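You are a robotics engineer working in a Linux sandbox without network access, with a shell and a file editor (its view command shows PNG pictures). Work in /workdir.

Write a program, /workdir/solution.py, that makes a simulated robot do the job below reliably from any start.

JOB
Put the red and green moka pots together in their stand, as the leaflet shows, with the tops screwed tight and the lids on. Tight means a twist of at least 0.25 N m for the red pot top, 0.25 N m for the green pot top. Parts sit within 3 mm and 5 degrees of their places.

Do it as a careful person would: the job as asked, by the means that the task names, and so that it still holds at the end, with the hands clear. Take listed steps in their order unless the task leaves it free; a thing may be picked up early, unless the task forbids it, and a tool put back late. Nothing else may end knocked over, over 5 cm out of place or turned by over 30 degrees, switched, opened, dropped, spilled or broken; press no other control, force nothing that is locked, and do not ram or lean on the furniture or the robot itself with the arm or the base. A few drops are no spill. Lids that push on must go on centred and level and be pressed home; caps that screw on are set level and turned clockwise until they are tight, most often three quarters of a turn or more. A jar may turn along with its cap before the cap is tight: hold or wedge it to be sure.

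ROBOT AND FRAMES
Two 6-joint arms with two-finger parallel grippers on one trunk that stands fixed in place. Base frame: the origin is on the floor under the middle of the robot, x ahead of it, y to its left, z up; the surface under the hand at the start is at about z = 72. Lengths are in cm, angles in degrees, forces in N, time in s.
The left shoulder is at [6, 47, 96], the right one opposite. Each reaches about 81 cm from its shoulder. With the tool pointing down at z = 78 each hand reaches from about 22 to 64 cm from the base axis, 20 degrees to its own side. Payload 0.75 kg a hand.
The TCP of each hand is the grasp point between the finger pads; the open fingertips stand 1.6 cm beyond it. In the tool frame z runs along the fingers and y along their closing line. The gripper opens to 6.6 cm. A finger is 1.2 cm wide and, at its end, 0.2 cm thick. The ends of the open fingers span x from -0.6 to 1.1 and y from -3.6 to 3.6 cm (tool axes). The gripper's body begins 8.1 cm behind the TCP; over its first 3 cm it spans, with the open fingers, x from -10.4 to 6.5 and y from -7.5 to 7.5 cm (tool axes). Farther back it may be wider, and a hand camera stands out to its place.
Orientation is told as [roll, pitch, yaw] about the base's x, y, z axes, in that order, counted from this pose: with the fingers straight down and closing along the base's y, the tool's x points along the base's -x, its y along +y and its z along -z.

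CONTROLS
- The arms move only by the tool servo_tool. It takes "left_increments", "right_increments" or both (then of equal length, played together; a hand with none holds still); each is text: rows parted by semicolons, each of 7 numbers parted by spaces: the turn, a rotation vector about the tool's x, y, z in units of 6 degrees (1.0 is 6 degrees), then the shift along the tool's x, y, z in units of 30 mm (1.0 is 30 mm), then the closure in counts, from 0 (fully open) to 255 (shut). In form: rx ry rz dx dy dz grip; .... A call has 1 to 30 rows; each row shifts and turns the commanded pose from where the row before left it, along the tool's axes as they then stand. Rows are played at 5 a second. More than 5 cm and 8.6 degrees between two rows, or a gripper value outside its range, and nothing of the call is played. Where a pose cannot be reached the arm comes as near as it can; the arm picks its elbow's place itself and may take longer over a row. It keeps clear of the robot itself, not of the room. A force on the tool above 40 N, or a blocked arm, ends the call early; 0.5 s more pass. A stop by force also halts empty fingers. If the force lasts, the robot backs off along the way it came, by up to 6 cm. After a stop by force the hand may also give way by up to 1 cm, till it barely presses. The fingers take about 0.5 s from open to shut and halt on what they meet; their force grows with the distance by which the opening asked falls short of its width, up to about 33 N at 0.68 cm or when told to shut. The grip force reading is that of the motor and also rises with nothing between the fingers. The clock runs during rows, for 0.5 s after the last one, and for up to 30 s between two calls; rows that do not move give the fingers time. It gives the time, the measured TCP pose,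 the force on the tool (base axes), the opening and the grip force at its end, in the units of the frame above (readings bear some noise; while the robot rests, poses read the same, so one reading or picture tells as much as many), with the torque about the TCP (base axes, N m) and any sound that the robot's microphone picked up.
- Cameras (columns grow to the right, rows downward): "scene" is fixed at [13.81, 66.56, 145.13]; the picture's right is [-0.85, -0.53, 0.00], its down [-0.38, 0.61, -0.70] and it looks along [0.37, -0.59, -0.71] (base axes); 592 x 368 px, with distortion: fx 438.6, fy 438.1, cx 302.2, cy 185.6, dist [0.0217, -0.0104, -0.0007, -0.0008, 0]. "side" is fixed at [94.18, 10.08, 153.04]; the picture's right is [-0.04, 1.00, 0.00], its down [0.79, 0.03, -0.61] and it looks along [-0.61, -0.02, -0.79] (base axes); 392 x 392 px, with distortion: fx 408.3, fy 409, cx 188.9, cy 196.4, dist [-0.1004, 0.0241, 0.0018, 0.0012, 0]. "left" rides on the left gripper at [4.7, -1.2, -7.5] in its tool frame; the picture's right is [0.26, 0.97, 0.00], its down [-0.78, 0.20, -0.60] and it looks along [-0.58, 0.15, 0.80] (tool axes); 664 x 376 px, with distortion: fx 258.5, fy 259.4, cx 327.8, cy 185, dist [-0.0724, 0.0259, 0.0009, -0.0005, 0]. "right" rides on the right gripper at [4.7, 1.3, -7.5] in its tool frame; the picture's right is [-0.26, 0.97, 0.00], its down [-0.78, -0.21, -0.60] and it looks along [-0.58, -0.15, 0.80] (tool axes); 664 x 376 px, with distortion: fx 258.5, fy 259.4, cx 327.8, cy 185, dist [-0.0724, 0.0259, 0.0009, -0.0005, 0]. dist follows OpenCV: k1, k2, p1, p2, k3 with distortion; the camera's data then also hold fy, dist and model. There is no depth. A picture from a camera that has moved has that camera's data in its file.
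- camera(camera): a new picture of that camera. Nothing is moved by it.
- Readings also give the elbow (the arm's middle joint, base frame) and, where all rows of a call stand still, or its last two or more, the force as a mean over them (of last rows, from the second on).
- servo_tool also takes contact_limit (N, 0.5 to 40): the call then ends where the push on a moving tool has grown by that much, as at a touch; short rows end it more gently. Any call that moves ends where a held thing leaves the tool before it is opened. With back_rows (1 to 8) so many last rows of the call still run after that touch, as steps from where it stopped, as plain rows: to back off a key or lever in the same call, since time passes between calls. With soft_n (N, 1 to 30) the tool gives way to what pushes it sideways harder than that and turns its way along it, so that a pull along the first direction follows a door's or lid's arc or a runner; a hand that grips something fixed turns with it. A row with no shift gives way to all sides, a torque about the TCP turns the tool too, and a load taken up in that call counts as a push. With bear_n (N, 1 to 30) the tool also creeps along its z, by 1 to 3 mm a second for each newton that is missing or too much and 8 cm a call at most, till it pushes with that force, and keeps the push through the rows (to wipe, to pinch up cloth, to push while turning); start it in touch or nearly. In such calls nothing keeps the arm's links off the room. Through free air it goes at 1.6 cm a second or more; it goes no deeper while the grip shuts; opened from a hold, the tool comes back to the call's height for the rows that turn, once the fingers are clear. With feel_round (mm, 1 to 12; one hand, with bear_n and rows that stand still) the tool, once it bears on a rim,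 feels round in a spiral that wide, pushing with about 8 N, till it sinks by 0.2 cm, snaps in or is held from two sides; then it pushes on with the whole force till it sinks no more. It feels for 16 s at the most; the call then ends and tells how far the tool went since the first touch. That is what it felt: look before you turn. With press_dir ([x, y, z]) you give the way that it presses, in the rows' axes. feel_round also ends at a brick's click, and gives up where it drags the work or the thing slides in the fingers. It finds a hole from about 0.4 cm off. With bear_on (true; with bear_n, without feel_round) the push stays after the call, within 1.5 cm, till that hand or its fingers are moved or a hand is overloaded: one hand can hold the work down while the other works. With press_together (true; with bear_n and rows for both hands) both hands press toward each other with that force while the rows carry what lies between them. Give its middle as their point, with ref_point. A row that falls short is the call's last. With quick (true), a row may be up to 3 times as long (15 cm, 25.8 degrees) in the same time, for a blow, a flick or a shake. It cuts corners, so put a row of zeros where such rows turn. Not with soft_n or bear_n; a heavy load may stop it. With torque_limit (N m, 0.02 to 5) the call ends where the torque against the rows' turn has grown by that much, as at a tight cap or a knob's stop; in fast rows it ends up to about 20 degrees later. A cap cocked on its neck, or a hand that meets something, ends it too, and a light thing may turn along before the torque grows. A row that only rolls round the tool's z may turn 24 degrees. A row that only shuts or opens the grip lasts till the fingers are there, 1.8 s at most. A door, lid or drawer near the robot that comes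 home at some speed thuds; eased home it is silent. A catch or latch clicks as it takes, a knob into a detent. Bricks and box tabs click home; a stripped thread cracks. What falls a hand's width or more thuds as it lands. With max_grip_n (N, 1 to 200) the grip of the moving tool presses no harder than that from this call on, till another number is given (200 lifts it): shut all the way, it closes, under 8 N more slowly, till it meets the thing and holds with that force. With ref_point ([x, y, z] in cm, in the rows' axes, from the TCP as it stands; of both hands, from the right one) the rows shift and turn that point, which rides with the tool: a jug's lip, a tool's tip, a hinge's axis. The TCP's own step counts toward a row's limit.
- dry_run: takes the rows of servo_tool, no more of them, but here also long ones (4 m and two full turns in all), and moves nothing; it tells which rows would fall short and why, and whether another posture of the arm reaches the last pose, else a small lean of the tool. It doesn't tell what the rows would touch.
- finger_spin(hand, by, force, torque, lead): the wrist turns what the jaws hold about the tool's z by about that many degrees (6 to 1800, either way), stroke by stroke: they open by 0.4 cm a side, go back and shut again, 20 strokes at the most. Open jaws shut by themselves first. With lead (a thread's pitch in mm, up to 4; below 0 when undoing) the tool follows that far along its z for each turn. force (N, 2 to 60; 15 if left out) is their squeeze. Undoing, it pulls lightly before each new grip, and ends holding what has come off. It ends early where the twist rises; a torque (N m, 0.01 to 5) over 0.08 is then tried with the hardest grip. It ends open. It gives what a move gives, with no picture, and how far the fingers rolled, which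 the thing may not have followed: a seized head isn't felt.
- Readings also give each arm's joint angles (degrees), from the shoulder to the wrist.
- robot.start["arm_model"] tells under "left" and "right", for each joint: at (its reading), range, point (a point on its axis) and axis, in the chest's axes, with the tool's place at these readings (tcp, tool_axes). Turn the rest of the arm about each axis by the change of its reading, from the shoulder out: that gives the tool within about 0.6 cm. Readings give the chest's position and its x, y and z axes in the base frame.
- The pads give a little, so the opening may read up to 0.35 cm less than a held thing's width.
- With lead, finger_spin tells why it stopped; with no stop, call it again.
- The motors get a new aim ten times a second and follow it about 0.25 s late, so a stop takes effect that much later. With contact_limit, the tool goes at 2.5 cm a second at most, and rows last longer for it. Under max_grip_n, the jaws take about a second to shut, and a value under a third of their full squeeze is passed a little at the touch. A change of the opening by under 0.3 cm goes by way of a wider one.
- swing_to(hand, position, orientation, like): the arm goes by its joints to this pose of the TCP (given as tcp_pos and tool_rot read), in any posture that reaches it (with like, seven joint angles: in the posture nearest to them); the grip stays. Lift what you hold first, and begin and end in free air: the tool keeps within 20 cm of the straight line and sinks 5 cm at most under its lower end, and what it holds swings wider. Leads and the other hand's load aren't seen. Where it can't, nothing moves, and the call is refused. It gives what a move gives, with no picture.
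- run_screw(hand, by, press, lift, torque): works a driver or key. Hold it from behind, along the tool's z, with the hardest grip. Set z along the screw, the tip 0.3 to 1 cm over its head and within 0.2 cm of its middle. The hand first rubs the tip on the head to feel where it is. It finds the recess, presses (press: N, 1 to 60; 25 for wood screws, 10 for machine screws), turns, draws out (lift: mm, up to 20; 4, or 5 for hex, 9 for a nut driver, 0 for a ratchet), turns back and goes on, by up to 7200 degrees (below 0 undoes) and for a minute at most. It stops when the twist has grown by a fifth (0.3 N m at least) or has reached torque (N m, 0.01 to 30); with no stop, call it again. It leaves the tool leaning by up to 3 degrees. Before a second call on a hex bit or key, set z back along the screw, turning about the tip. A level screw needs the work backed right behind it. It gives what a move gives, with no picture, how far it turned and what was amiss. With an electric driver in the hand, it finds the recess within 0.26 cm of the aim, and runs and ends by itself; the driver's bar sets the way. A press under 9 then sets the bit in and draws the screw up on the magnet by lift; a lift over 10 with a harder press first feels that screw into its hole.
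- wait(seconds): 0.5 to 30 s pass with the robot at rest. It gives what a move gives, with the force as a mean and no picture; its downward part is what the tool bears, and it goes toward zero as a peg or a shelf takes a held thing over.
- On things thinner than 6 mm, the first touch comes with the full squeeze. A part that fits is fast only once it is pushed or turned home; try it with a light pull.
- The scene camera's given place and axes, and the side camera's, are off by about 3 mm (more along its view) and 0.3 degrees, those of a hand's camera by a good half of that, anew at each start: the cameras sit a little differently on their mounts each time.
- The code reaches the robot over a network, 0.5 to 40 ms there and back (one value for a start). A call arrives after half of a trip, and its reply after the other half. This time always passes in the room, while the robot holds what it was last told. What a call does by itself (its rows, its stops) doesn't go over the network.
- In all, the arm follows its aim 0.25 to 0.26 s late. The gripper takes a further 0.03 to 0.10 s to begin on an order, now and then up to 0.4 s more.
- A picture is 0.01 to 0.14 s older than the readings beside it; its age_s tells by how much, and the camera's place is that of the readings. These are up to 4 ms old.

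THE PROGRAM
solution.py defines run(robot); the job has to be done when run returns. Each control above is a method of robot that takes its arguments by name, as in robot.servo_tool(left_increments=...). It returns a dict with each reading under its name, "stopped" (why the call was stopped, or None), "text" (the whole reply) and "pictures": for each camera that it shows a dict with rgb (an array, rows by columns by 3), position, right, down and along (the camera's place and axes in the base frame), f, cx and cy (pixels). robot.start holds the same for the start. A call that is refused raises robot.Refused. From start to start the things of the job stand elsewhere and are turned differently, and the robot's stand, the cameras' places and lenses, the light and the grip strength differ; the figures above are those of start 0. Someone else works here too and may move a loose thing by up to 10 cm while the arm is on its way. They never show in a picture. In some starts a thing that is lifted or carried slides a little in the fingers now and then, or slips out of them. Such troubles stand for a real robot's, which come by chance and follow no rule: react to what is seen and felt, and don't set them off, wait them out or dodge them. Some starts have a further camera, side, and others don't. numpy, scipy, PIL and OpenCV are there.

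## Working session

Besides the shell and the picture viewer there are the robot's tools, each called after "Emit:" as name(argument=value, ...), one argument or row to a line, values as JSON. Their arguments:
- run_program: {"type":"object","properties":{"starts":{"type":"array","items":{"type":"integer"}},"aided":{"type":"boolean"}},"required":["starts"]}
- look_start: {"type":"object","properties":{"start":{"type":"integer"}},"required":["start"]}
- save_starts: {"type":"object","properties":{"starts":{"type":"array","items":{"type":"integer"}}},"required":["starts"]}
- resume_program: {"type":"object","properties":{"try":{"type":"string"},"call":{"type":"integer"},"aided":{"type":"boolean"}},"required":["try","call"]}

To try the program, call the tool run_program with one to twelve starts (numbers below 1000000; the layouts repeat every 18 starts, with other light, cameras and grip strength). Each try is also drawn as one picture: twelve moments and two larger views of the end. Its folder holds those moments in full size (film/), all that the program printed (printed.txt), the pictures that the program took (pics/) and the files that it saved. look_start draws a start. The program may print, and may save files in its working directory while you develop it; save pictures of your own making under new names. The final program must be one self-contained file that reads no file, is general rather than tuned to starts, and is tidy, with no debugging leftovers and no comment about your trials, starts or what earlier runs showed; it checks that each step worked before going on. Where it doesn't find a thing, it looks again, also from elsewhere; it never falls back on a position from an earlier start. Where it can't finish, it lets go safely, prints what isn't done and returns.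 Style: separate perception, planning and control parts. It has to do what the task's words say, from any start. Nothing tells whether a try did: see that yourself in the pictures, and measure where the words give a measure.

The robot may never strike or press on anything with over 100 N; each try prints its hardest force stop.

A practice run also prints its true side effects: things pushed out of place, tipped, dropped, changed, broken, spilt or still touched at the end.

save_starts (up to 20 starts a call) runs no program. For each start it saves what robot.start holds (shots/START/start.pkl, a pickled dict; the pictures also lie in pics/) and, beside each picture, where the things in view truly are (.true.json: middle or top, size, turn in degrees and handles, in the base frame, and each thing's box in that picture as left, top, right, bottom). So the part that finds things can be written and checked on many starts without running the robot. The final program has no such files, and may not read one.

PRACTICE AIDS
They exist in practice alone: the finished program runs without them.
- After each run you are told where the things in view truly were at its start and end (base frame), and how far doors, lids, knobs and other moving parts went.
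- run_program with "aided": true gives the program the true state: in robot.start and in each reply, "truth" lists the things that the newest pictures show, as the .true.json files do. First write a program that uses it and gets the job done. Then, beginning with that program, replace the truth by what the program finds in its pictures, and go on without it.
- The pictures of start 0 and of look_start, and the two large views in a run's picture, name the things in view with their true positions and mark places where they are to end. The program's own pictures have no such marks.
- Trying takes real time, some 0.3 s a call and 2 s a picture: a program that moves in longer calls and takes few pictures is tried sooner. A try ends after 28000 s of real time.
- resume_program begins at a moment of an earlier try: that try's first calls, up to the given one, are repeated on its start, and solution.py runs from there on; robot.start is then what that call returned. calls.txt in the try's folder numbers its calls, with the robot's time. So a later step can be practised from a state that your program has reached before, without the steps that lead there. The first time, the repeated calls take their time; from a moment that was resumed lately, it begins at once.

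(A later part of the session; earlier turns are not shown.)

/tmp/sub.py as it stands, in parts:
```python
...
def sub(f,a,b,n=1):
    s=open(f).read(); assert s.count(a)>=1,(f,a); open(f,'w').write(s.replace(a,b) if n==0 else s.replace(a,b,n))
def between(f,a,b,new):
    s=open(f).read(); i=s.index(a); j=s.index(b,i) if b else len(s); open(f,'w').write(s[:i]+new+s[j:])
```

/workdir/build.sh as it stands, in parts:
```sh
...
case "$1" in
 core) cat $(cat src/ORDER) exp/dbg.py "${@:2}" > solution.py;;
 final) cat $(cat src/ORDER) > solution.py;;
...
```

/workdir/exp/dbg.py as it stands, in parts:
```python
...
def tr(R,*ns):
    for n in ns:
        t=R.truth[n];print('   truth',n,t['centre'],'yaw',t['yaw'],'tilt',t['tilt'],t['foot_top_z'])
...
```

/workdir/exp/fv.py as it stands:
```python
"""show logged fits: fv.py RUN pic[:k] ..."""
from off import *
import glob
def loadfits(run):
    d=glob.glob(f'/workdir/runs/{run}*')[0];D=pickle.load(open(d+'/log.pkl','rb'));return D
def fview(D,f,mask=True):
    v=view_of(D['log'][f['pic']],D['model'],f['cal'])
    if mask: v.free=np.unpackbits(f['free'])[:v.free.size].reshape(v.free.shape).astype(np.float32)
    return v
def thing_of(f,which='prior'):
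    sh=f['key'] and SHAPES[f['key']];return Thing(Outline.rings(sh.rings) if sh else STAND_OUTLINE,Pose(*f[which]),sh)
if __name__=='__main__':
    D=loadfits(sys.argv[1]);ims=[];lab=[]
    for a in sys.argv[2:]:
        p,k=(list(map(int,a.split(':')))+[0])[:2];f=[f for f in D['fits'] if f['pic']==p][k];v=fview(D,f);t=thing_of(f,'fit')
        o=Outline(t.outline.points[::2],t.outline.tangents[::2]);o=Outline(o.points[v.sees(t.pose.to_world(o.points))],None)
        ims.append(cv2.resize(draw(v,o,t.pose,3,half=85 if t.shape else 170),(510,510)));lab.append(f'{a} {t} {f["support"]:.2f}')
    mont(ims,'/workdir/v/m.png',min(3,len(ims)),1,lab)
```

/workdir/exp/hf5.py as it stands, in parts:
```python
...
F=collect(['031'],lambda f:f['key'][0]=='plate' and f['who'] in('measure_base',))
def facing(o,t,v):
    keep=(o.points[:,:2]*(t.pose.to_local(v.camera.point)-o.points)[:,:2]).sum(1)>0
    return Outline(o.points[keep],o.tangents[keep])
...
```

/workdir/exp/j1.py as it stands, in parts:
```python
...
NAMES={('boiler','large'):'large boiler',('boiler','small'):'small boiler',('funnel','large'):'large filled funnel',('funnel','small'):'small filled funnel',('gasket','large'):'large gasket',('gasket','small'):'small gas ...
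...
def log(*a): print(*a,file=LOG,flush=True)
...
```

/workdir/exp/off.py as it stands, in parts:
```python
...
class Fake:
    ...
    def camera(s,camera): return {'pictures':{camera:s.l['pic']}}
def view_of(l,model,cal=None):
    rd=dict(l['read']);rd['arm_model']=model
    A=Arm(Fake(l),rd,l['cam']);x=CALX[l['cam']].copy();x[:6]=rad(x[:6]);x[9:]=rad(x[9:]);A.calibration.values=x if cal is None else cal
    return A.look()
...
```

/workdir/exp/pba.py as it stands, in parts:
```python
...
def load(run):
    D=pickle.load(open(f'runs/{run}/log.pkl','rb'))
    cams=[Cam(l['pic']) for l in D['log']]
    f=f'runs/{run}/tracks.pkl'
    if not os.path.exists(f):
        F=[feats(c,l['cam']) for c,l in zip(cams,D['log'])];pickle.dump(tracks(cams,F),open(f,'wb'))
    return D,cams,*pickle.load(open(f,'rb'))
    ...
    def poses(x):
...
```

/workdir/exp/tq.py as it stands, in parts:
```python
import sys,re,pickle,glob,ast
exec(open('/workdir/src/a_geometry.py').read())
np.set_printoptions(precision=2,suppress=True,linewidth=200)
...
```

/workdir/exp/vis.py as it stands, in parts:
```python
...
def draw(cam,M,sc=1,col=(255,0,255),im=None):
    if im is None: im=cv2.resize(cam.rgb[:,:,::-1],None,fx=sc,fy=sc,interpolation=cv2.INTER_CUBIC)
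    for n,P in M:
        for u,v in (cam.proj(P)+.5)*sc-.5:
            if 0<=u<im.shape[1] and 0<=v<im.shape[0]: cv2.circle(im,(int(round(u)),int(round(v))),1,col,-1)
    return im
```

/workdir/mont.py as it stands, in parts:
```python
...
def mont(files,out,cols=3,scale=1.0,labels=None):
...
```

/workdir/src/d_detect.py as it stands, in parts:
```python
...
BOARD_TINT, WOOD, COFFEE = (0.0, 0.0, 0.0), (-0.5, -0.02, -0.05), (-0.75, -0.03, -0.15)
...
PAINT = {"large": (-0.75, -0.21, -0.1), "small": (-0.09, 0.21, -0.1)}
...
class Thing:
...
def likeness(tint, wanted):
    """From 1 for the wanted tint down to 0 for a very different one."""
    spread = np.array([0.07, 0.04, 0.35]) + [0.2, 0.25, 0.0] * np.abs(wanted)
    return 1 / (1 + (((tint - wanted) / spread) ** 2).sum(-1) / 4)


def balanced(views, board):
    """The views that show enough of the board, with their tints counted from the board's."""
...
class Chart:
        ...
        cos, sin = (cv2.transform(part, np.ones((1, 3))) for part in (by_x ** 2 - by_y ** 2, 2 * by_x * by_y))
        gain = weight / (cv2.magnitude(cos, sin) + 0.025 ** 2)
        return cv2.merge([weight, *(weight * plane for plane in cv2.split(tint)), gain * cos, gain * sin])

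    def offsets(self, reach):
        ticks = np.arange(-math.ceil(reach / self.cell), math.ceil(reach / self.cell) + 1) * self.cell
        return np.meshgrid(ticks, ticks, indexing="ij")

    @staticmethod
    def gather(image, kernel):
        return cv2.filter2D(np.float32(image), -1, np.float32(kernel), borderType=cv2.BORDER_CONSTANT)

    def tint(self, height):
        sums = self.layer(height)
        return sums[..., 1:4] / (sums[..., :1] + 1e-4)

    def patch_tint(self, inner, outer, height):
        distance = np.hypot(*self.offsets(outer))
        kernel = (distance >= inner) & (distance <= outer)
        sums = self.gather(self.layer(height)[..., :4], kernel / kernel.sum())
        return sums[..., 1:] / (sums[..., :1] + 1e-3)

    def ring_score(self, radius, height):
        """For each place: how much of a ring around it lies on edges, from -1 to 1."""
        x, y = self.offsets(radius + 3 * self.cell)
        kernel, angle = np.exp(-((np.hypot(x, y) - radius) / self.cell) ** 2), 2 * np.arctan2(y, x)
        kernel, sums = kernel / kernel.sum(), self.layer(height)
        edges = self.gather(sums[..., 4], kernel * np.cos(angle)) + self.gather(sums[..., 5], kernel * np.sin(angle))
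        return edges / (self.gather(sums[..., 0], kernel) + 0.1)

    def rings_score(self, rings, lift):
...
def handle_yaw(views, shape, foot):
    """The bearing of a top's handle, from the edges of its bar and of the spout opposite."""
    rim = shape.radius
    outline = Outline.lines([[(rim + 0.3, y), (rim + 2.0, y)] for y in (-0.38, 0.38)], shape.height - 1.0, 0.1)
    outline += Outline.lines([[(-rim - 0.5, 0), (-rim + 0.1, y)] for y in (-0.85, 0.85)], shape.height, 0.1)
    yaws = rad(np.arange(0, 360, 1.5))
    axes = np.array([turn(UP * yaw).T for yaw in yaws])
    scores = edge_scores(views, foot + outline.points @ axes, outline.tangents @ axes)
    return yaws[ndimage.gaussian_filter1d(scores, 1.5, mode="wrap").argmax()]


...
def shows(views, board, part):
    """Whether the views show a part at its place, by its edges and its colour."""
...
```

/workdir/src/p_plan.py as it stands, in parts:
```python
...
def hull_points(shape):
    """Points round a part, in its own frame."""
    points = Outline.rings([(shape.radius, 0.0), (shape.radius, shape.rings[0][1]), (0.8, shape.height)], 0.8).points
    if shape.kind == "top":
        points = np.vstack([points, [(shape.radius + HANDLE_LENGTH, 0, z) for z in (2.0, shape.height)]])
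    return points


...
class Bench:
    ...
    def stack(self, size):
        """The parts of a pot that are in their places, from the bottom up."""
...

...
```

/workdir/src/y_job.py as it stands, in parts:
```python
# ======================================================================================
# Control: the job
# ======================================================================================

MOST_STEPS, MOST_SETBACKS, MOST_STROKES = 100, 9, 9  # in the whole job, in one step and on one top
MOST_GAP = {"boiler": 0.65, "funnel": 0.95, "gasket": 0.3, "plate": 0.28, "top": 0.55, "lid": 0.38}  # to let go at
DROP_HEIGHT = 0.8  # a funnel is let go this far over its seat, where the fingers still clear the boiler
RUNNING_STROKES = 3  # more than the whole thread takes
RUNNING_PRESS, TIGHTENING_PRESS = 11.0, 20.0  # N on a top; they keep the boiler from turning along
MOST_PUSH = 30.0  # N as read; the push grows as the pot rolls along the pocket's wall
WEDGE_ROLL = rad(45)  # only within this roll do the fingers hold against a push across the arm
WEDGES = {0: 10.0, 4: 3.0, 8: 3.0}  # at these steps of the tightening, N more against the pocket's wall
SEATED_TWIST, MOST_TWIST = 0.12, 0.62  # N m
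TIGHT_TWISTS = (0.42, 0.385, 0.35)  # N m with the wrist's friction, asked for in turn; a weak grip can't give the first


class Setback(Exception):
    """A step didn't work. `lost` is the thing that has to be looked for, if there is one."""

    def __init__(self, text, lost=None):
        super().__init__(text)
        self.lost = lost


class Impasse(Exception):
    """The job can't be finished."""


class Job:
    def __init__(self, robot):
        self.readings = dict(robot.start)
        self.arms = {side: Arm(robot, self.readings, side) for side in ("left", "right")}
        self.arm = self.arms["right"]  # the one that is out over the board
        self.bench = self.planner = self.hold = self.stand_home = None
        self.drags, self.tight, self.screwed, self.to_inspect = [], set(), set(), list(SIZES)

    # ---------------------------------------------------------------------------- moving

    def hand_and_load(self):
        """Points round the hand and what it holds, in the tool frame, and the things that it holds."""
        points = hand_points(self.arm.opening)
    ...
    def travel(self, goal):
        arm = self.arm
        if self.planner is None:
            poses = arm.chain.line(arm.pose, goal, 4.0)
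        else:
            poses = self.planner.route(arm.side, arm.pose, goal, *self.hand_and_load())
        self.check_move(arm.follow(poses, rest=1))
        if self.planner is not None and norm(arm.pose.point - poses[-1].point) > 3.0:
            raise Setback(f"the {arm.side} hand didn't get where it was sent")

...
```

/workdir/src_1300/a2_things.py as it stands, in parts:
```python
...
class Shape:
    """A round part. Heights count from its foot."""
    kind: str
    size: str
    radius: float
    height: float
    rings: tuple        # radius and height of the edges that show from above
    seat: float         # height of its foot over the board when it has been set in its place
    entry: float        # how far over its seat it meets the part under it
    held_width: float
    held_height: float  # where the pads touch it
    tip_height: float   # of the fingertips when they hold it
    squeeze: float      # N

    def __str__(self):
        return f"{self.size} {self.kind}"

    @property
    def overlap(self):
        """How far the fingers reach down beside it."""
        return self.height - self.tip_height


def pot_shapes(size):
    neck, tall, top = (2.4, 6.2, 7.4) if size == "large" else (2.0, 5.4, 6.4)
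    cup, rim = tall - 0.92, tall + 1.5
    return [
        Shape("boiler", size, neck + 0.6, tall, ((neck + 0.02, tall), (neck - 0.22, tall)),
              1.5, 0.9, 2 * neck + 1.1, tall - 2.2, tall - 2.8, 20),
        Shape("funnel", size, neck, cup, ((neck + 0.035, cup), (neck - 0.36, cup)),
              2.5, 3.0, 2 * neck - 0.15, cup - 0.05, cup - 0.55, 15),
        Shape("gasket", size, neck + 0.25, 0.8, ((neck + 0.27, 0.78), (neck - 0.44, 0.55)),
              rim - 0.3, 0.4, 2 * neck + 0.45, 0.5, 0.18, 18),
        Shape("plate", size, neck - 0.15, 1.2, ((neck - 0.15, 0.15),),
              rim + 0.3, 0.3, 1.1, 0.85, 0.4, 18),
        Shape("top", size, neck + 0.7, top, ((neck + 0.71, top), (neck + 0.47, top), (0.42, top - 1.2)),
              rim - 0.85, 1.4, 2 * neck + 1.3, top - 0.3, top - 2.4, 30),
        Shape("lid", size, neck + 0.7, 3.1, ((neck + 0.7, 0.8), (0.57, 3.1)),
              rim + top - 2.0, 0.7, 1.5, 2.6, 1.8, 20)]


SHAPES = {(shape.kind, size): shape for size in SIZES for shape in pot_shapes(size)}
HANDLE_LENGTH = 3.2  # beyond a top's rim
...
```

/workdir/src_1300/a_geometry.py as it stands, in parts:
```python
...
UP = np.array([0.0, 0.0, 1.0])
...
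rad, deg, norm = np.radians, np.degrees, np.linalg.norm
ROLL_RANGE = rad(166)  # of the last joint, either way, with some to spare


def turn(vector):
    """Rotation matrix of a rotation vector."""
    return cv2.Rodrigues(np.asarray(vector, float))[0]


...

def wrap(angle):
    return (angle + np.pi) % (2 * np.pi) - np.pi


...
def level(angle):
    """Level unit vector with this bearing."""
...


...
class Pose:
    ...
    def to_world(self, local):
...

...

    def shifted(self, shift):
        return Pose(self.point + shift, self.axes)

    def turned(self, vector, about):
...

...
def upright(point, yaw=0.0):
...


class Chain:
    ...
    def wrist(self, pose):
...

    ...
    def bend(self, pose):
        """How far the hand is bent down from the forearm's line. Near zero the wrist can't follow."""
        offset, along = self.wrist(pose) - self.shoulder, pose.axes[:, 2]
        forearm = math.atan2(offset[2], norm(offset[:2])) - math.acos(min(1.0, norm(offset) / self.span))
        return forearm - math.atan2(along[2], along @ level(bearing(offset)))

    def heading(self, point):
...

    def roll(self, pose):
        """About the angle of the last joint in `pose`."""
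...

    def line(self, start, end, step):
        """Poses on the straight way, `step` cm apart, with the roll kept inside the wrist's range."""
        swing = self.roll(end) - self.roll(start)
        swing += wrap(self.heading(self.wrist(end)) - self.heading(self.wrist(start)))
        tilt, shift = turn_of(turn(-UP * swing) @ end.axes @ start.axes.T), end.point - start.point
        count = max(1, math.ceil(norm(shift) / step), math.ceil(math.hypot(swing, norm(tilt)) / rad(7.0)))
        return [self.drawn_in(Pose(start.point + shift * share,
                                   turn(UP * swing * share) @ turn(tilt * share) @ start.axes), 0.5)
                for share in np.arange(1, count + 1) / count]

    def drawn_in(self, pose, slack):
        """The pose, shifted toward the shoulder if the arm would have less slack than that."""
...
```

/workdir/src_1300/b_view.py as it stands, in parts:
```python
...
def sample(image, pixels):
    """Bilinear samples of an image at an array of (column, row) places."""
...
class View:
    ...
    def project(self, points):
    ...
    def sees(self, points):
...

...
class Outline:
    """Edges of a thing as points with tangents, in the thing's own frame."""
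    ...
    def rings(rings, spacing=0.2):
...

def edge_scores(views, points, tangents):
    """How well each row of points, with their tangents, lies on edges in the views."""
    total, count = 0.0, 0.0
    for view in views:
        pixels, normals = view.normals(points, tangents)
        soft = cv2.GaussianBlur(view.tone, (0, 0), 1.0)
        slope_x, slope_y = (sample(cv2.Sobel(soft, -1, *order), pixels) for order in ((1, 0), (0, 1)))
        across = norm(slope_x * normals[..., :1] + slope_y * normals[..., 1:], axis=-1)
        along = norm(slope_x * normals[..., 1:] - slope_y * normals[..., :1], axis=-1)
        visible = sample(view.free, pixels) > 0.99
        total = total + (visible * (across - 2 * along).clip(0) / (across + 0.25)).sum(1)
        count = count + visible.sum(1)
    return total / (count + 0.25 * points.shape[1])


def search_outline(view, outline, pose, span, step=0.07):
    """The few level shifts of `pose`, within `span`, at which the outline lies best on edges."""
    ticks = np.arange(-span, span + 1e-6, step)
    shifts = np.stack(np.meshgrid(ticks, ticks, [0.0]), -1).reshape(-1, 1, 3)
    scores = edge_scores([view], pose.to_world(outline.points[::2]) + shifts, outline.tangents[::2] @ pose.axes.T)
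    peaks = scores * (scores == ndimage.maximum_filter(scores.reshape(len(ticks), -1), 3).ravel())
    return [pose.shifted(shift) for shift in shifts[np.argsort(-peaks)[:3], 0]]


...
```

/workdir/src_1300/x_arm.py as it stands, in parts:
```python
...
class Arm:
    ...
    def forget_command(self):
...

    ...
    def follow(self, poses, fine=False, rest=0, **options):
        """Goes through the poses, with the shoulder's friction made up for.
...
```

```bash
cd /workdir; for s in 123 126; do tail -18 runs/034_start$s/trace.txt | sed -e 's/servo_tool //' -e 's/ M \[[^]]*\]//' | cut -c1-330; grep -E "pick |step" runs/034_start$s/log.txt | head -3; done
```

```text
63 left rows 1 {'max_grip_n': 30} p [43.03, 37.91, 79.85] rot [-0.2, 1.3, -88.7] F [-3.9, 2.3, 6.9] w 6.0 26.9 []
65 left rows 1 {} p [43.03, 37.91, 79.85] rot [-0.3, 1.2, -88.7] F [3.7, -1.1, -0.7] w 6.0 26.7 []
66 left rows 1 {} p [43.02, 37.9, 79.86] rot [-0.2, 1.3, -88.7] F [5.7, -1.5, -5.4] w 6.0 26.2 []
67 left rows 1 {} p [42.78, 38.0, 80.03] rot [-0.9, 1.5, -88.8] F [3.2, -0.9, -8.1] w 6.0 26.7 []
68 left rows 1 {} p [42.74, 38.0, 80.51] rot [-0.8, 1.5, -88.8] F [0.8, -0.5, -8.1] w 6.0 26.9 []
69 left rows 25 {} p [35.23, 32.38, 89.25] rot [3.8, -38.3, -31.1] F [9.0, -4.1, -3.6] w 6.0 26.4 []
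70 left rows 1 {'max_grip_n': 200} p [35.23, 32.3, 89.35] rot [3.9, -38.7, -31.4] F [8.6, -4.0, -2.2] w 6.62 0.0 ['heard: thud']
71 left rows 19 {} p [25.41, 6.78, 88.0] rot [-1.7, 6.7, -59.3] F [0.8, -2.8, 4.5] w 6.62 0.0 []
72 left rows 8 {} p [25.36, 6.73, 87.99] rot [-1.8, 6.6, -59.6] F [0.3, -1.1, 5.0] w 6.62 0.0 []
73 left rows 15 {} p [31.56, 33.14, 90.06] rot [-2.1, 7.5, -53.4] F [1.9, -0.9, 5.9] w 6.62 0.0 []
74 left rows 9 {} p [31.42, 33.45, 89.32] rot [-2.8, 9.0, -53.4] F [6.8, -4.3, -0.8] w 6.62 0.1 []
75 left rows 15 {} p [48.54, 19.13, 86.98] rot [-1.2, 8.0, -49.0] F [2.8, -1.0, 4.4] w 6.2 0.1 []
76 left rows 8 {} p [48.78, 18.77, 86.42] rot [-1.6, 8.2, -49.0] F [15.2, -9.6, -2.7] w 6.2 0.1 []
77 left rows 18 {} p [38.16, 48.08, 106.63] rot [2.3, 8.1, -16.7] F [9.9, 0.0, 1.7] w 6.2 0.1 []
78 left rows 10 {} p [38.13, 48.16, 106.7] rot [2.4, 8.4, -16.8] F [10.6, 0.7, 5.1] w 6.2 0.0 []
79 left rows 25 {} p [31.53, 4.86, 87.2] rot [-1.1, 7.1, -53.5] F [1.3, -3.2, 3.9] w 5.41 0.1 []
80 left rows 8 {} p [31.29, 4.68, 87.07] rot [-1.5, 7.0, -53.7] F [2.3, -3.8, 3.1] w 5.41 0.1 []
81 left rows 21 {} p [37.9, 48.09, 106.62] rot [2.4, 8.0, -16.8] F [-4.4, -0.4, -6.2] w 5.41 0.3 []
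pick large top left lean 0 yaw -84->-35 cost 0.7 spot None
  [22 #49] work/pick large top [43.21 37.77 73.54] d [ 0.04 -0.05  0.03] tilt [-0.   0.2] sup 0.77 seen 1.00  | true [43.  37.9 73.2] off [ 0.2  -0.12  0.34] t0 y86.0
pick small boiler left lean 0 yaw -42->-46 cost 0.0 spot None
68 left rows 1 {} p [43.91, 30.04, 80.88] rot [-1.4, -0.4, -3.7] F [-2.6, 0.2, -7.2] w 6.09 33.1 []
69 left rows 15 {} p [39.45, 25.33, 83.79] rot [-1.2, -34.0, -27.3] F [7.9, -5.2, -5.8] w 6.09 32.3 []
70 left rows 1 {'max_grip_n': 200} p [39.44, 25.26, 83.97] rot [-1.1, -34.4, -27.9] F [8.0, -4.2, -3.6] w 6.61 0.0 []
71 left rows 15 {} p [35.85, 21.89, 85.82] rot [-5.5, 8.9, -36.2] F [3.5, -1.5, 4.0] w 6.61 0.1 []
72 left rows 7 {} p [35.56, 21.84, 85.29] rot [-5.6, 9.4, -36.4] F [4.5, -3.2, 2.0] w 6.61 0.0 []
73 left rows 16 {} p [40.73, -0.1, 85.52] rot [-9.0, 4.2, -50.0] F [-6.1, 7.1, 3.5] w 6.61 0.1 []
74 left rows 9 {} p [40.66, 0.05, 85.8] rot [-9.0, 4.5, -50.1] F [-8.3, 10.3, 2.8] w 6.61 0.2 []
75 left rows 23 {} p [40.75, 0.34, 86.01] rot [-9.3, 5.0, -49.8] F [-4.0, 3.9, 6.2] w 6.61 0.1 []
76 left rows 30 {} p [40.43, 0.33, 84.64] rot [-9.4, 6.1, -50.1] F [0.0, -0.3, 2.6] w 6.61 0.1 []
77 left rows 2 {} p [40.43, 0.32, 84.47] rot [-9.4, 6.2, -50.1] F [0.5, 0.9, 1.3] w 6.61 0.1 []
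78 left rows 30 {} p [40.07, -0.01, 84.26] rot [-9.4, 6.2, -50.5] F [0.3, 0.8, 1.1] w 6.61 0.1 []
79 left rows 2 {} p [40.07, -0.0, 84.24] rot [-9.4, 6.3, -50.5] F [0.5, -0.2, 0.7] w 6.61 0.0 []
80 left rows 30 {} p [39.74, -0.29, 84.22] rot [-9.5, 6.0, -51.2] F [-0.1, 1.2, 1.6] w 6.61 0.1 []
81 left rows 2 {} p [39.73, -0.29, 84.23] rot [-9.5, 6.0, -51.2] F [-0.4, 1.6, 0.2] w 6.61 0.1 []
82 left rows 29 {} p [39.45, -0.69, 84.65] rot [-9.7, 5.4, -51.7] F [-4.2, 5.6, 3.6] w 6.19 0.1 []
83 left rows 26 {} p [32.06, -4.74, 85.26] rot [-11.3, 6.1, -60.1] F [0.3, -0.3, 0.7] w 6.19 0.1 []
84 left rows 30 {} p [12.69, -9.94, 90.5] rot [-15.4, 4.6, -81.8] F [-2.0, 6.4, 0.5] w 6.19 0.0 []
85 left rows 2 {} p [12.68, -9.94, 90.5] rot [-15.4, 4.6, -81.9] F [-1.5, 5.8, 1.1] w 6.19 0.0 []
pick large top left lean 0 yaw -4->-39 cost 0.1 spot None
  [22 #49] work/pick large top [43.78 30.34 73.23] d [-0.01 -0.01 -0.  ] tilt [0.3 0.1] sup 0.88 seen 1.00  | true [44.2 30.1 73.2] off [-0.42  0.24  0.03] t0 y-180.0
pick large boiler left lean 0 yaw -42->-39 cost 0.0 spot None
```

```bash
cd /workdir/exp && cat > dr.py <<'E'
from fv import *
def drops(run):
    for d in sorted(glob.glob(f'/workdir/runs/{run}*')):
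        try: X=pickle.load(open(d+'/drops.pkl','rb'))
        except Exception: continue
        D=pickle.load(open(d+'/log.pkl','rb'))
        for x in X:
            S=x['state'];i0,i1,i2=x['pics'];x['run']=d[-3:]
            V=[view_of(D['log'][i],D['model'],S['arms'][D['log'][i]['cam']][0]) for i in range(i0,i2)]
            x['far'],x['close']=V[:i1-i0],V[i1-i0:];x['T']=[D['log'][i]['truth'] for i in range(i0,i2)]
            x['board']=Pose(*S['board']);x['off']=Pose(*S['stand']).point+UP*1.2-x['T'][0]['pot stand']['centre']
            if x['truth']['centre'][2]>70: yield x
if __name__=='__main__':
    ims=[];lab=[]
    for x in drops('034'):
        if x['truth']['tilt']<10 or x['key'][0] not in sys.argv[1:]: continue
        for v in x['close'][::2]:
            c=np.array([x['truth']['centre']])+x['off'];ims.append(draw(v,Outline(c,None),upright([0,0,0]),2,half=85));lab.append(f"{x['run']} {x['key']} {x['truth']['tilt']}")
    mont(ims[:20],'/workdir/v/m.png',4,1,lab)
E
python3 dr.py boiler top
```

```text
(no output)
```

View /workdir/v/m.png

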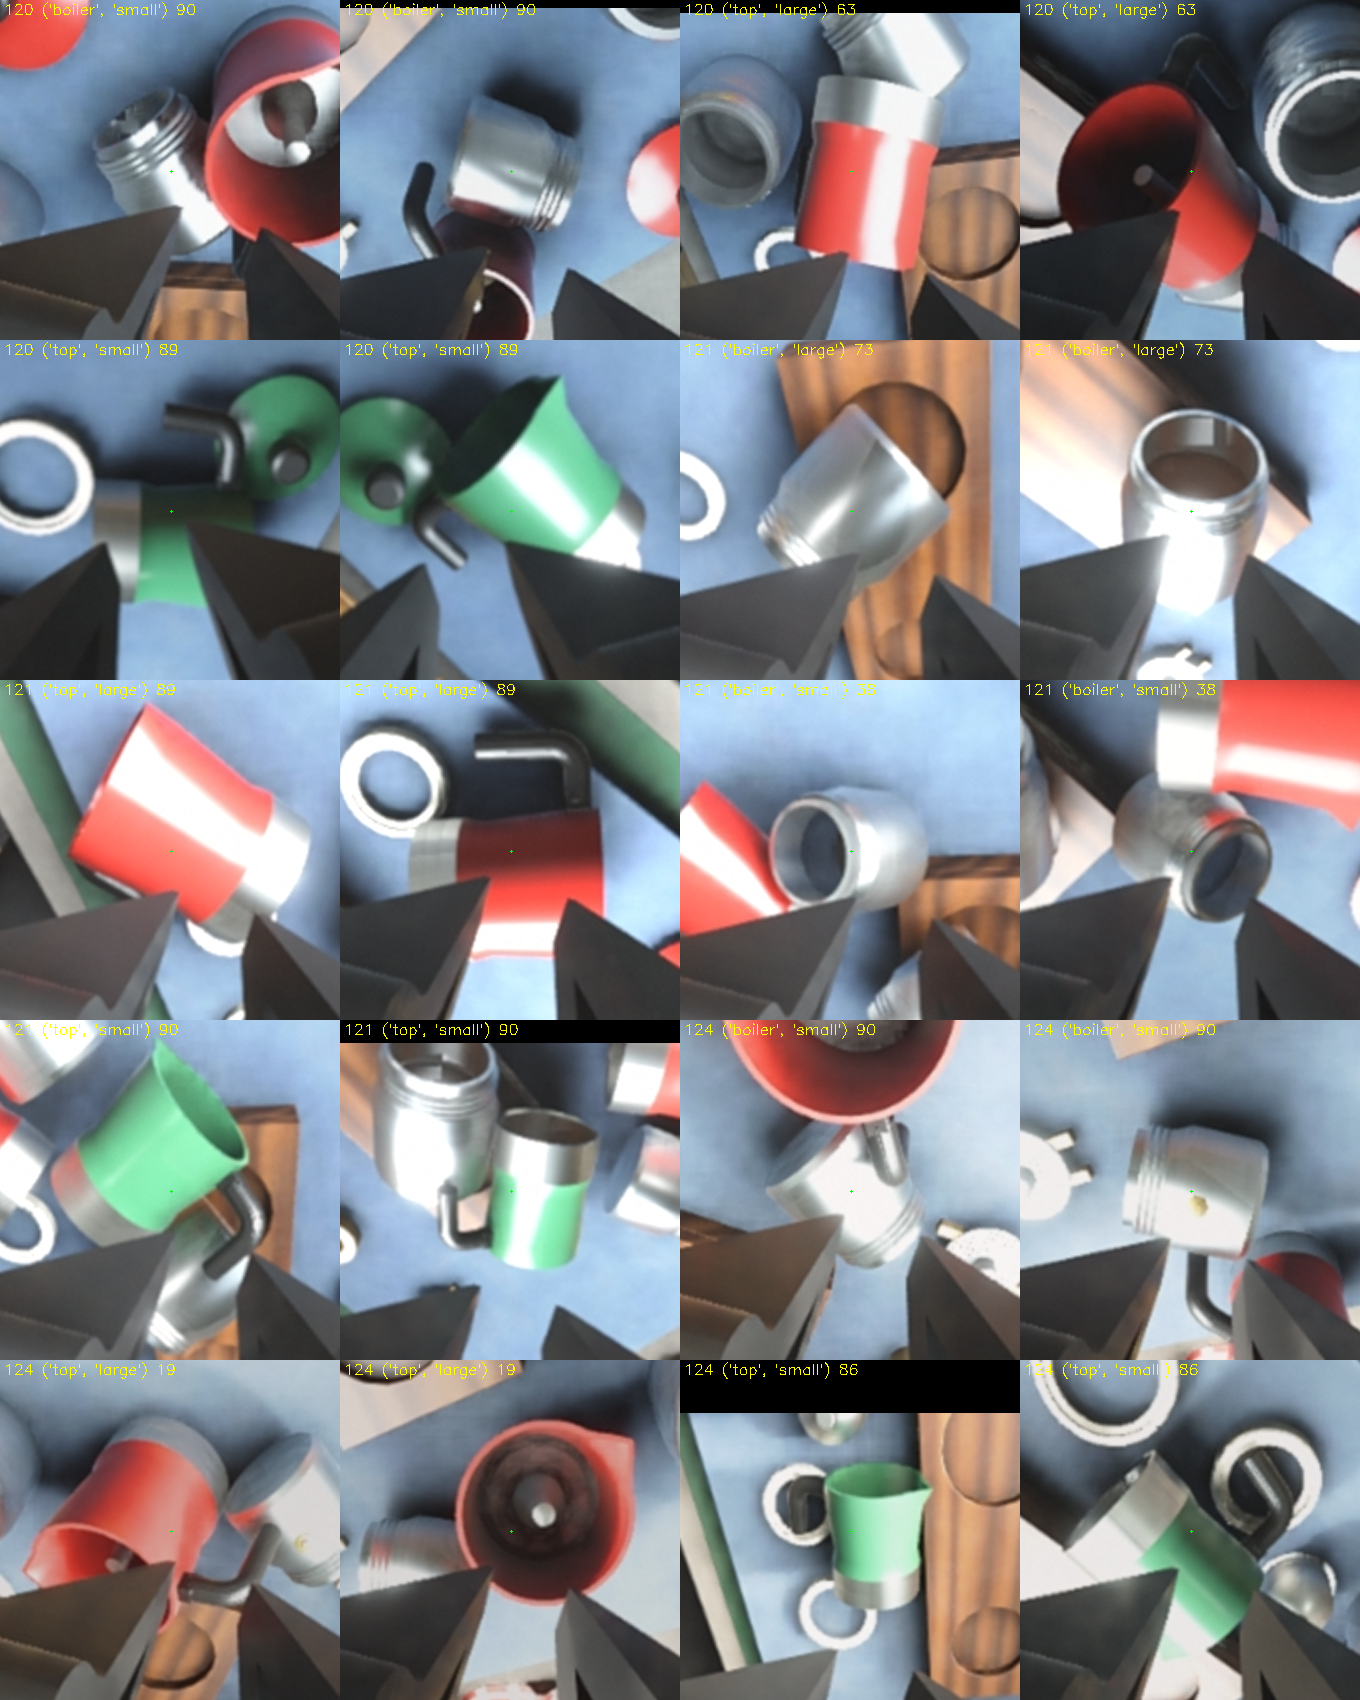

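```bash
cd /workdir && cp -r src src_1350 && python3 - <<'E'
import sys;sys.path.insert(0,'exp')
from sub import *
# paths keep the wrist bent
sub('src/a_geometry.py','''ROLL_RANGE = rad(166)  # of the last joint, either way, with some to spare
''','''ROLL_RANGE = rad(166)  # of the last joint, either way, with some to spare
LEAST_BEND = rad(12)   # of the wrist, which can't follow when it is nearly straight
''')
sub('src/a_geometry.py',"forearm's line. Near zero the wrist can't follow.","forearm's line.")
sub('src/a_geometry.py','''        return [self.drawn_in(Pose(start.point + shift * share,
                                   turn(UP * swing * share) @ turn(tilt * share) @ start.axes), 0.5)
                for share in np.arange(1, count + 1) / count]
''','''        poses = [Pose(start.point + shift * share, turn(UP * swing * share) @ turn(tilt * share) @ start.axes)
                 for share in np.arange(1, count + 1) / count]
        return [self.drawn_in(self.bent(pose), 0.5) for pose in poses]

    def bent(self, pose):
        """The pose, with the hand pointing farther down if the wrist would be nearly straight."""
        while (lack := LEAST_BEND - self.bend(pose)) > rad(0.5):
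            pose = pose.turned(level(self.heading(self.wrist(pose)) + np.pi / 2) * lack, pose.point)
        return pose
''')
sub('src/y_job.py','''        if self.planner is not None and norm(arm.pose.point - poses[-1].point) > 3.0:
            raise''','''        miss = norm(arm.pose.point - poses[-1].point)
        if miss > 1.8:  # after a row that fell short, the robot goes on from another pose
            arm.forget_command()
        if miss > 3.0 and self.planner is not None:
            raise''')
# shapes get a profile
sub('src/a2_things.py','''    seat: float ''','''    profile: tuple      # the same for the corners of its side, from the foot up
    seat: float ''')
between('src/a2_things.py','        Shape("boiler"','\n\n\nSHAPES','''        Shape("boiler", size, neck + 0.6, tall, ((neck + 0.02, tall), (neck - 0.22, tall)),
              ((neck + 0.55, 0.05), (neck + 0.6, tall - 2.5), (neck + 0.1, tall - 1.5), (neck + 0.02, tall)),
              1.5, 0.9, 2 * neck + 1.1, tall - 2.2, tall - 2.8, 20),
        Shape("funnel", size, neck, cup, ((neck + 0.035, cup), (neck - 0.36, cup)),
              ((0.45, 0.0), (0.45, cup - 2.6), (neck - 0.3, cup - 1.7), (neck - 0.25, cup)),
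              2.5, 3.0, 2 * neck - 0.15, cup - 0.05, cup - 0.55, 15),
        Shape("gasket", size, neck + 0.25, 0.8, ((neck + 0.27, 0.78), (neck - 0.44, 0.55)), (),
              rim - 0.3, 0.4, 2 * neck + 0.45, 0.5, 0.18, 18),
        Shape("plate", size, neck - 0.15, 1.2, ((neck - 0.15, 0.15),), (),
              rim + 0.3, 0.3, 1.1, 0.85, 0.4, 18),
        Shape("top", size, neck + 0.7, top, ((neck + 0.71, top), (neck + 0.47, top), (0.42, top - 1.2)),
              ((neck + 0.63, 0.0), (neck + 0.63, 1.9), (neck + 0.68, top)),
              rim - 0.85, 1.4, 2 * neck + 1.3, top - 0.3, top - 2.4, 30),
        Shape("lid", size, neck + 0.7, 3.1, ((neck + 0.7, 0.8), (0.57, 3.1)), (),
              rim + top - 2.0, 0.7, 1.5, 2.6, 1.8, 20)]''')
sub('src/a2_things.py',"its side, from the foot up","its side, if it is tall enough to fall over")
between('src/b_view.py','def edge_scores','def search_outline','''def edge_merits(view, points, tangents, blur=1.0):
    """How well each point, with its tangent, lies on an edge in the view, and whether it is in view."""
    pixels, normals = view.normals(points, tangents)
    soft = cv2.GaussianBlur(view.tone, (0, 0), blur) * blur
    slope_x, slope_y = (sample(cv2.Sobel(soft, -1, *order), pixels) for order in ((1, 0), (0, 1)))
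    across = norm(slope_x * normals[..., :1] + slope_y * normals[..., 1:], axis=-1)
    along = norm(slope_x * normals[..., 1:] - slope_y * normals[..., :1], axis=-1)
    visible = sample(view.free, pixels) > 0.99
    return visible * (across - 2 * along).clip(0) / (across + 0.25), visible


def edge_scores(views, points, tangents):
    """How well each row of points, with their tangents, lies on edges in the views."""
    total, count = np.sum([edge_merits(view, points, tangents) for view in views], axis=(0, 3))
    return total / (count + 0.25 * points.shape[1])


''')
open('src/e_fallen.py','w').write('''
# ======================================================================================
# Perception: parts that have fallen over
# ======================================================================================

METAL = (-0.2, 0.0, 0.0)


def unit(vectors):
    return vectors / norm(vectors, axis=-1, keepdims=True)


class Contour:
    """The edges that a round part shows to a camera, whichever way it lies."""

    def __init__(self, shape, spacing):
        corners = np.array([(0.0, *corner) for corner in shape.profile])
        sides = sum((Outline.lines(zip(side, side[1:]), spacing) for side in (corners, corners * [1, -1, 1])), Outline.NONE)
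        pieces = [(sides, [1, 0, -0.7], [1, 0, -0.7])]
        for ring, end, side in [(shape.profile[0], -1, 1), (shape.profile[-2], 0, 1),
                                (shape.rings[0], 1, 1), (shape.rings[1], 1, 0)]:
            outline = Outline.rings([ring], spacing)
            pieces.append((outline, UP * end, outline.points * [side, side, 0]))
        self.outline = sum((outline for outline, *_ in pieces), Outline.NONE)
        self.faces = np.hstack([[np.broadcast_to(face, outline.points.shape) for face in faces]
                                for outline, *faces in pieces])

    def facing(self, eye, feet, axes):
        """For rows of feet and axes: the edges' points and tangents, and which of them show from `eye`."""
        across = unit(np.cross(axes, eye - feet))
        frames = np.stack([np.cross(across, axes), across, axes], 1)
        eyes = np.einsum("nij,nj->ni", frames, eye - feet)
        shown = np.any([eyes @ faces.T > (faces * self.outline.points).sum(1) for faces in self.faces], axis=0)
        return feet[:, None] + self.outline.points @ frames, self.outline.tangents @ frames, shown

    def scores(self, views, feet, axes, blur):
        """How well the edges lie on edges in the views, for rows of feet and axes."""
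        total, count = 0.0, 0.0
        for view in views:
            points, tangents, shown = self.facing(view.camera.point, feet, axes)
            merits, visible = edge_merits(view, points, tangents, blur)
            total, count = total + (merits * shown).sum(1), count + (visible * shown).sum(1)
        return total / (count + 0.5 * len(self.outline.points))


def colour_merits(views, places, tint):
    """How much of the tint, and how little of the board, the views show at each place."""
    total, count = 0.0, 0.5
    for view in views:
        merit = np.float32(likeness(view.tint, tint) * (1 - likeness(view.tint * [1, 1, 0], BOARD_TINT)))
        visible = view.sees(places)
        total, count = total + visible * sample(cv2.blur(merit, (25, 25)), view.project(places)).clip(0) ** 0.5, count + visible
    return total / count


def find_fallen(views, board, shape, taken, near):
    """The pose of a part that lies any way up, away from the things that are `taken`, and how well it shows."""
    views, random = balanced(views, board), np.random.default_rng(0)
    tint, mark = {"boiler": (METAL, 0.5), "funnel": (COFFEE, 1.0), "top": (PAINT[shape.size], 0.6)}[shape.kind]
    places = board.to_world(random.uniform([-29, -19, 1.5], [29, 19, 7.5], (150000, 3)))
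    places = places[norm((places - near)[:, :2], axis=1) < 17.0]
    for other in taken:
        places = places[norm(places - other.middle, axis=1) > other.shape.radius]
    places = random.choice(places[np.argsort(-colour_merits(views, places, tint))[:1500]], 12000)
    axes, contour = unit(random.normal(UP * 0.4, 1.0, places.shape)), Contour(shape, 1.0)
    for blur in (5.0, 4.0, 3.0, 2.2, 1.5, 1.0, 1.0):
        scores = contour.scores(views, places - axes * mark * shape.height, axes, blur)
        best = np.argsort(-scores)[:round(12 * blur)]
        place, axis = places[best[0]], axes[best[0]]
        best = np.repeat(best, 40)
        places, axes = random.normal(places[best], 0.07 * blur), unit(random.normal(axes[best], 0.03 * blur))
    across = unit(np.cross(UP, axis))
    return Pose(place - axis * mark * shape.height, np.c_[np.cross(across, axis), across, axis]), scores.max()

''')
sub('src/ORDER','src/d_detect.py','src/d_detect.py src/e_fallen.py')
between('src/b_view.py','''    @staticmethod
    def lines''','    def shifted(self, shift):\n        return Outline','''    @staticmethod
    def lines(lines, spacing):
        points, tangents = [], []
        for start, end in np.array(lines, float):
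            count = max(1, int(norm(end - start) / spacing))
            points.append(start + (np.arange(count)[:, None] + 0.5) / count * (end - start))
            tangents.append(np.tile(unit(end - start), (count, 1)))
        return Outline(np.vstack(points), np.vstack(tangents))

    @staticmethod
    def rectangle(length, width, height, spacing):
        corners = np.array([(1, 1, 1), (-1, 1, 1), (-1, -1, 1), (1, -1, 1)]) * [length / 2, width / 2, height]
        return Outline.lines(list(zip(corners, np.roll(corners, -1, 0))), spacing)

''')
between('src/d_detect.py','    rim = shape.radius\n','    yaws = rad(np.arange(0, 360, 1.5))','''    rim, top = shape.radius, shape.height
    outline = Outline.lines([[(rim + 0.3, y, top - 1.0), (rim + 2.0, y, top - 1.0)] for y in (-0.38, 0.38)]
                            + [[(-rim - 0.5, 0, top), (-rim + 0.1, y, top)] for y in (-0.85, 0.85)], 0.1)
''')
sub('src/e_fallen.py','''def unit(vectors):
    return vectors / norm(vectors, axis=-1, keepdims=True)


''','')
sub('src/a_geometry.py','def wrap(angle):','''def unit(vectors):
    return vectors / norm(vectors, axis=-1, keepdims=True)


def wrap(angle):''')
between('src/e_fallen.py','        sides = sum(','        for ring, end','''        sides = Outline.lines([line for side in (corners, corners * [1, -1, 1]) for line in zip(side, side[1:])], spacing)
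        self.outline, self.faces = sides, np.tile([1.0, 0.0, -0.7], (2, len(sides.points), 1))
''')
between('src/e_fallen.py','            pieces.append','    def facing','''            faces = np.broadcast_arrays(UP * end, outline.points * [side, side, 0])
            self.outline, self.faces = self.outline + outline, np.hstack([self.faces, faces])

''')
E
cd exp && cat > dr2.py <<'E'
from dr import *
import time
def things(x):
    return {k:Thing(Outline.rings(SHAPES[k].rings),Pose(*p),SHAPES[k]) for k,p in x['state']['parts'].items()}
def overlay(v,sh,pose,half=60,scale=2):
    P,T,s=Contour(sh,.4).facing(v.camera.point,pose.point[None],pose.axes[:,2][None])
    return draw(v,Outline(P[s],None),upright([0,0,0]),scale,half=half)
if __name__=='__main__':
  ims=[];lab=[]
  for x in drops(sys.argv[1]):
    if x['key'][0] not in sys.argv[2:]: continue
    sh=SHAPES[x['key']];t=time.time();taken=[p for k,p in things(x).items() if k!=x['key']]
    pose,score=find_fallen(x['far'],x['board'],sh,taken,x['near']);tr=x['T'][3][NAMES[x['key']]]
    e=pose.to_world([0,0,sh.height/2])-tr['centre']-x['off']
    print(x['run'],x['key'],'score %.2f'%score,'err',e,'%.2f'%norm(e),'tilt %.0f'%deg(math.acos(pose.axes[2,2])),tr['tilt'],'dist %.0f'%norm((np.array(tr['centre'])-x['near'])[:2]),'%.1fs'%(time.time()-t),flush=True)
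    v=max(x['far'],key=lambda v:v.sees(pose.to_world(hull_points(sh))).mean());ims.append(overlay(v,sh,pose));lab.append(f"{x['run']} {x['key'][0]} {score:.2f}")
  mont(ims,'/workdir/v/m.png',6,1,lab)
E
timeout 500 python3 dr2.py 034 boiler funnel top
```

```text
120 ('boiler', 'small') score 0.32 err [-10.33  -3.27   2.13] 11.05 tilt 25 90 dist 7 1.7s
120 ('funnel', 'small') score 0.34 err [-12.42 -16.54   0.76] 20.70 tilt 115 65 dist 4 1.5s
120 ('funnel', 'large') score 0.24 err [-5.43 -5.55  1.05] 7.83 tilt 90 65 dist 2 1.5s
120 ('top', 'large') score 0.21 err [ 1.34 -1.34  0.25] 1.91 tilt 79 63 dist 6 1.9s
120 ('top', 'small') score 0.16 err [-1.27  2.96  1.69] 3.63 tilt 77 89 dist 7 1.5s
121 ('boiler', 'large') score 0.23 err [17.7  10.26  2.38] 20.60 tilt 80 73 dist 5 1.6s
121 ('funnel', 'large') score 0.30 err [-10.02  -6.4   -0.94] 11.92 tilt 101 65 dist 2 1.5s
121 ('top', 'large') score 0.23 err [-0.84  1.19 -1.5 ] 2.09 tilt 102 89 dist 9 1.9s
121 ('boiler', 'small') score 0.31 err [-0.27 -0.    0.04] 0.27 tilt 36 38 dist 1 1.6s
121 ('funnel', 'small') score 0.45 err [0.25 0.26 0.06] 0.37 tilt 4 0 dist 0 1.5s
121 ('top', 'small') score 0.34 err [-15.26  -4.08  -4.15] 16.33 tilt 66 90 dist 6 1.7s
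124 ('funnel', 'large') score 0.30 err [ 4.23  4.68 -0.4 ] 6.32 tilt 8 65 dist 2 1.6s
124 ('boiler', 'small') score 0.33 err [-22.67   4.57  -1.55] 23.18 tilt 115 90 dist 8 1.6s
124 ('top', 'large') score 0.35 err [-1.45 -0.52 -0.45] 1.60 tilt 19 19 dist 1 2.0s
124 ('funnel', 'small') score 0.30 err [  1.99 -11.68   0.96] 11.89 tilt 71 180 dist 6 1.7s
124 ('top', 'small') score 0.27 err [ 1.27 -1.3  -0.53] 1.89 tilt 101 86 dist 9 1.8s
125 ('top', 'small') score 0.29 err [ 1.17  1.09 -0.06] 1.60 tilt 165 0 dist 1 1.7s
125 ('boiler', 'large') score 0.42 err [-0.21  0.01  0.15] 0.26 tilt 2 0 dist 1 1.7s
125 ('funnel', 'small') score 0.25 err [ -8.33 -16.43   1.23] 18.46 tilt 56 81 dist 3 1.6s
127 ('boiler', 'large') score 0.33 err [-4.42 -5.95 -1.04] 7.49 tilt 69 90 dist 4 1.6s
127 ('funnel', 'small') score 0.34 err [-15.19  -2.98   1.88] 15.59 tilt 108 74 dist 4 1.5s
127 ('top', 'large') score 0.27 err [ 1.26 -0.21  0.33] 1.32 tilt 88 89 dist 7 2.2s
```

```bash
cd /workdir/exp && python3 - <<'E'
from dr2 import *
ims=[];lab=[]
for x in drops('034_start12[01]'):
    if x['key'] in (('boiler','small'),('funnel','large'),('funnel','small')) and x['run']=='120' or x['run']=='121' and x['key'] in(('boiler','large'),('funnel','large')):
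        for v in x['far']:
            im=v.rgb[:,:,::-1].copy();cv2.circle(im,tuple(v.project(np.array(x['truth']['centre'])+x['off']).astype(int)),50,(0,255,255),2);ims.append(im);lab.append(f"{x['run']} {x['key']}")
mont(ims,'/workdir/v/m.png',4,.6,lab)
E
```

```text
(no output)
```

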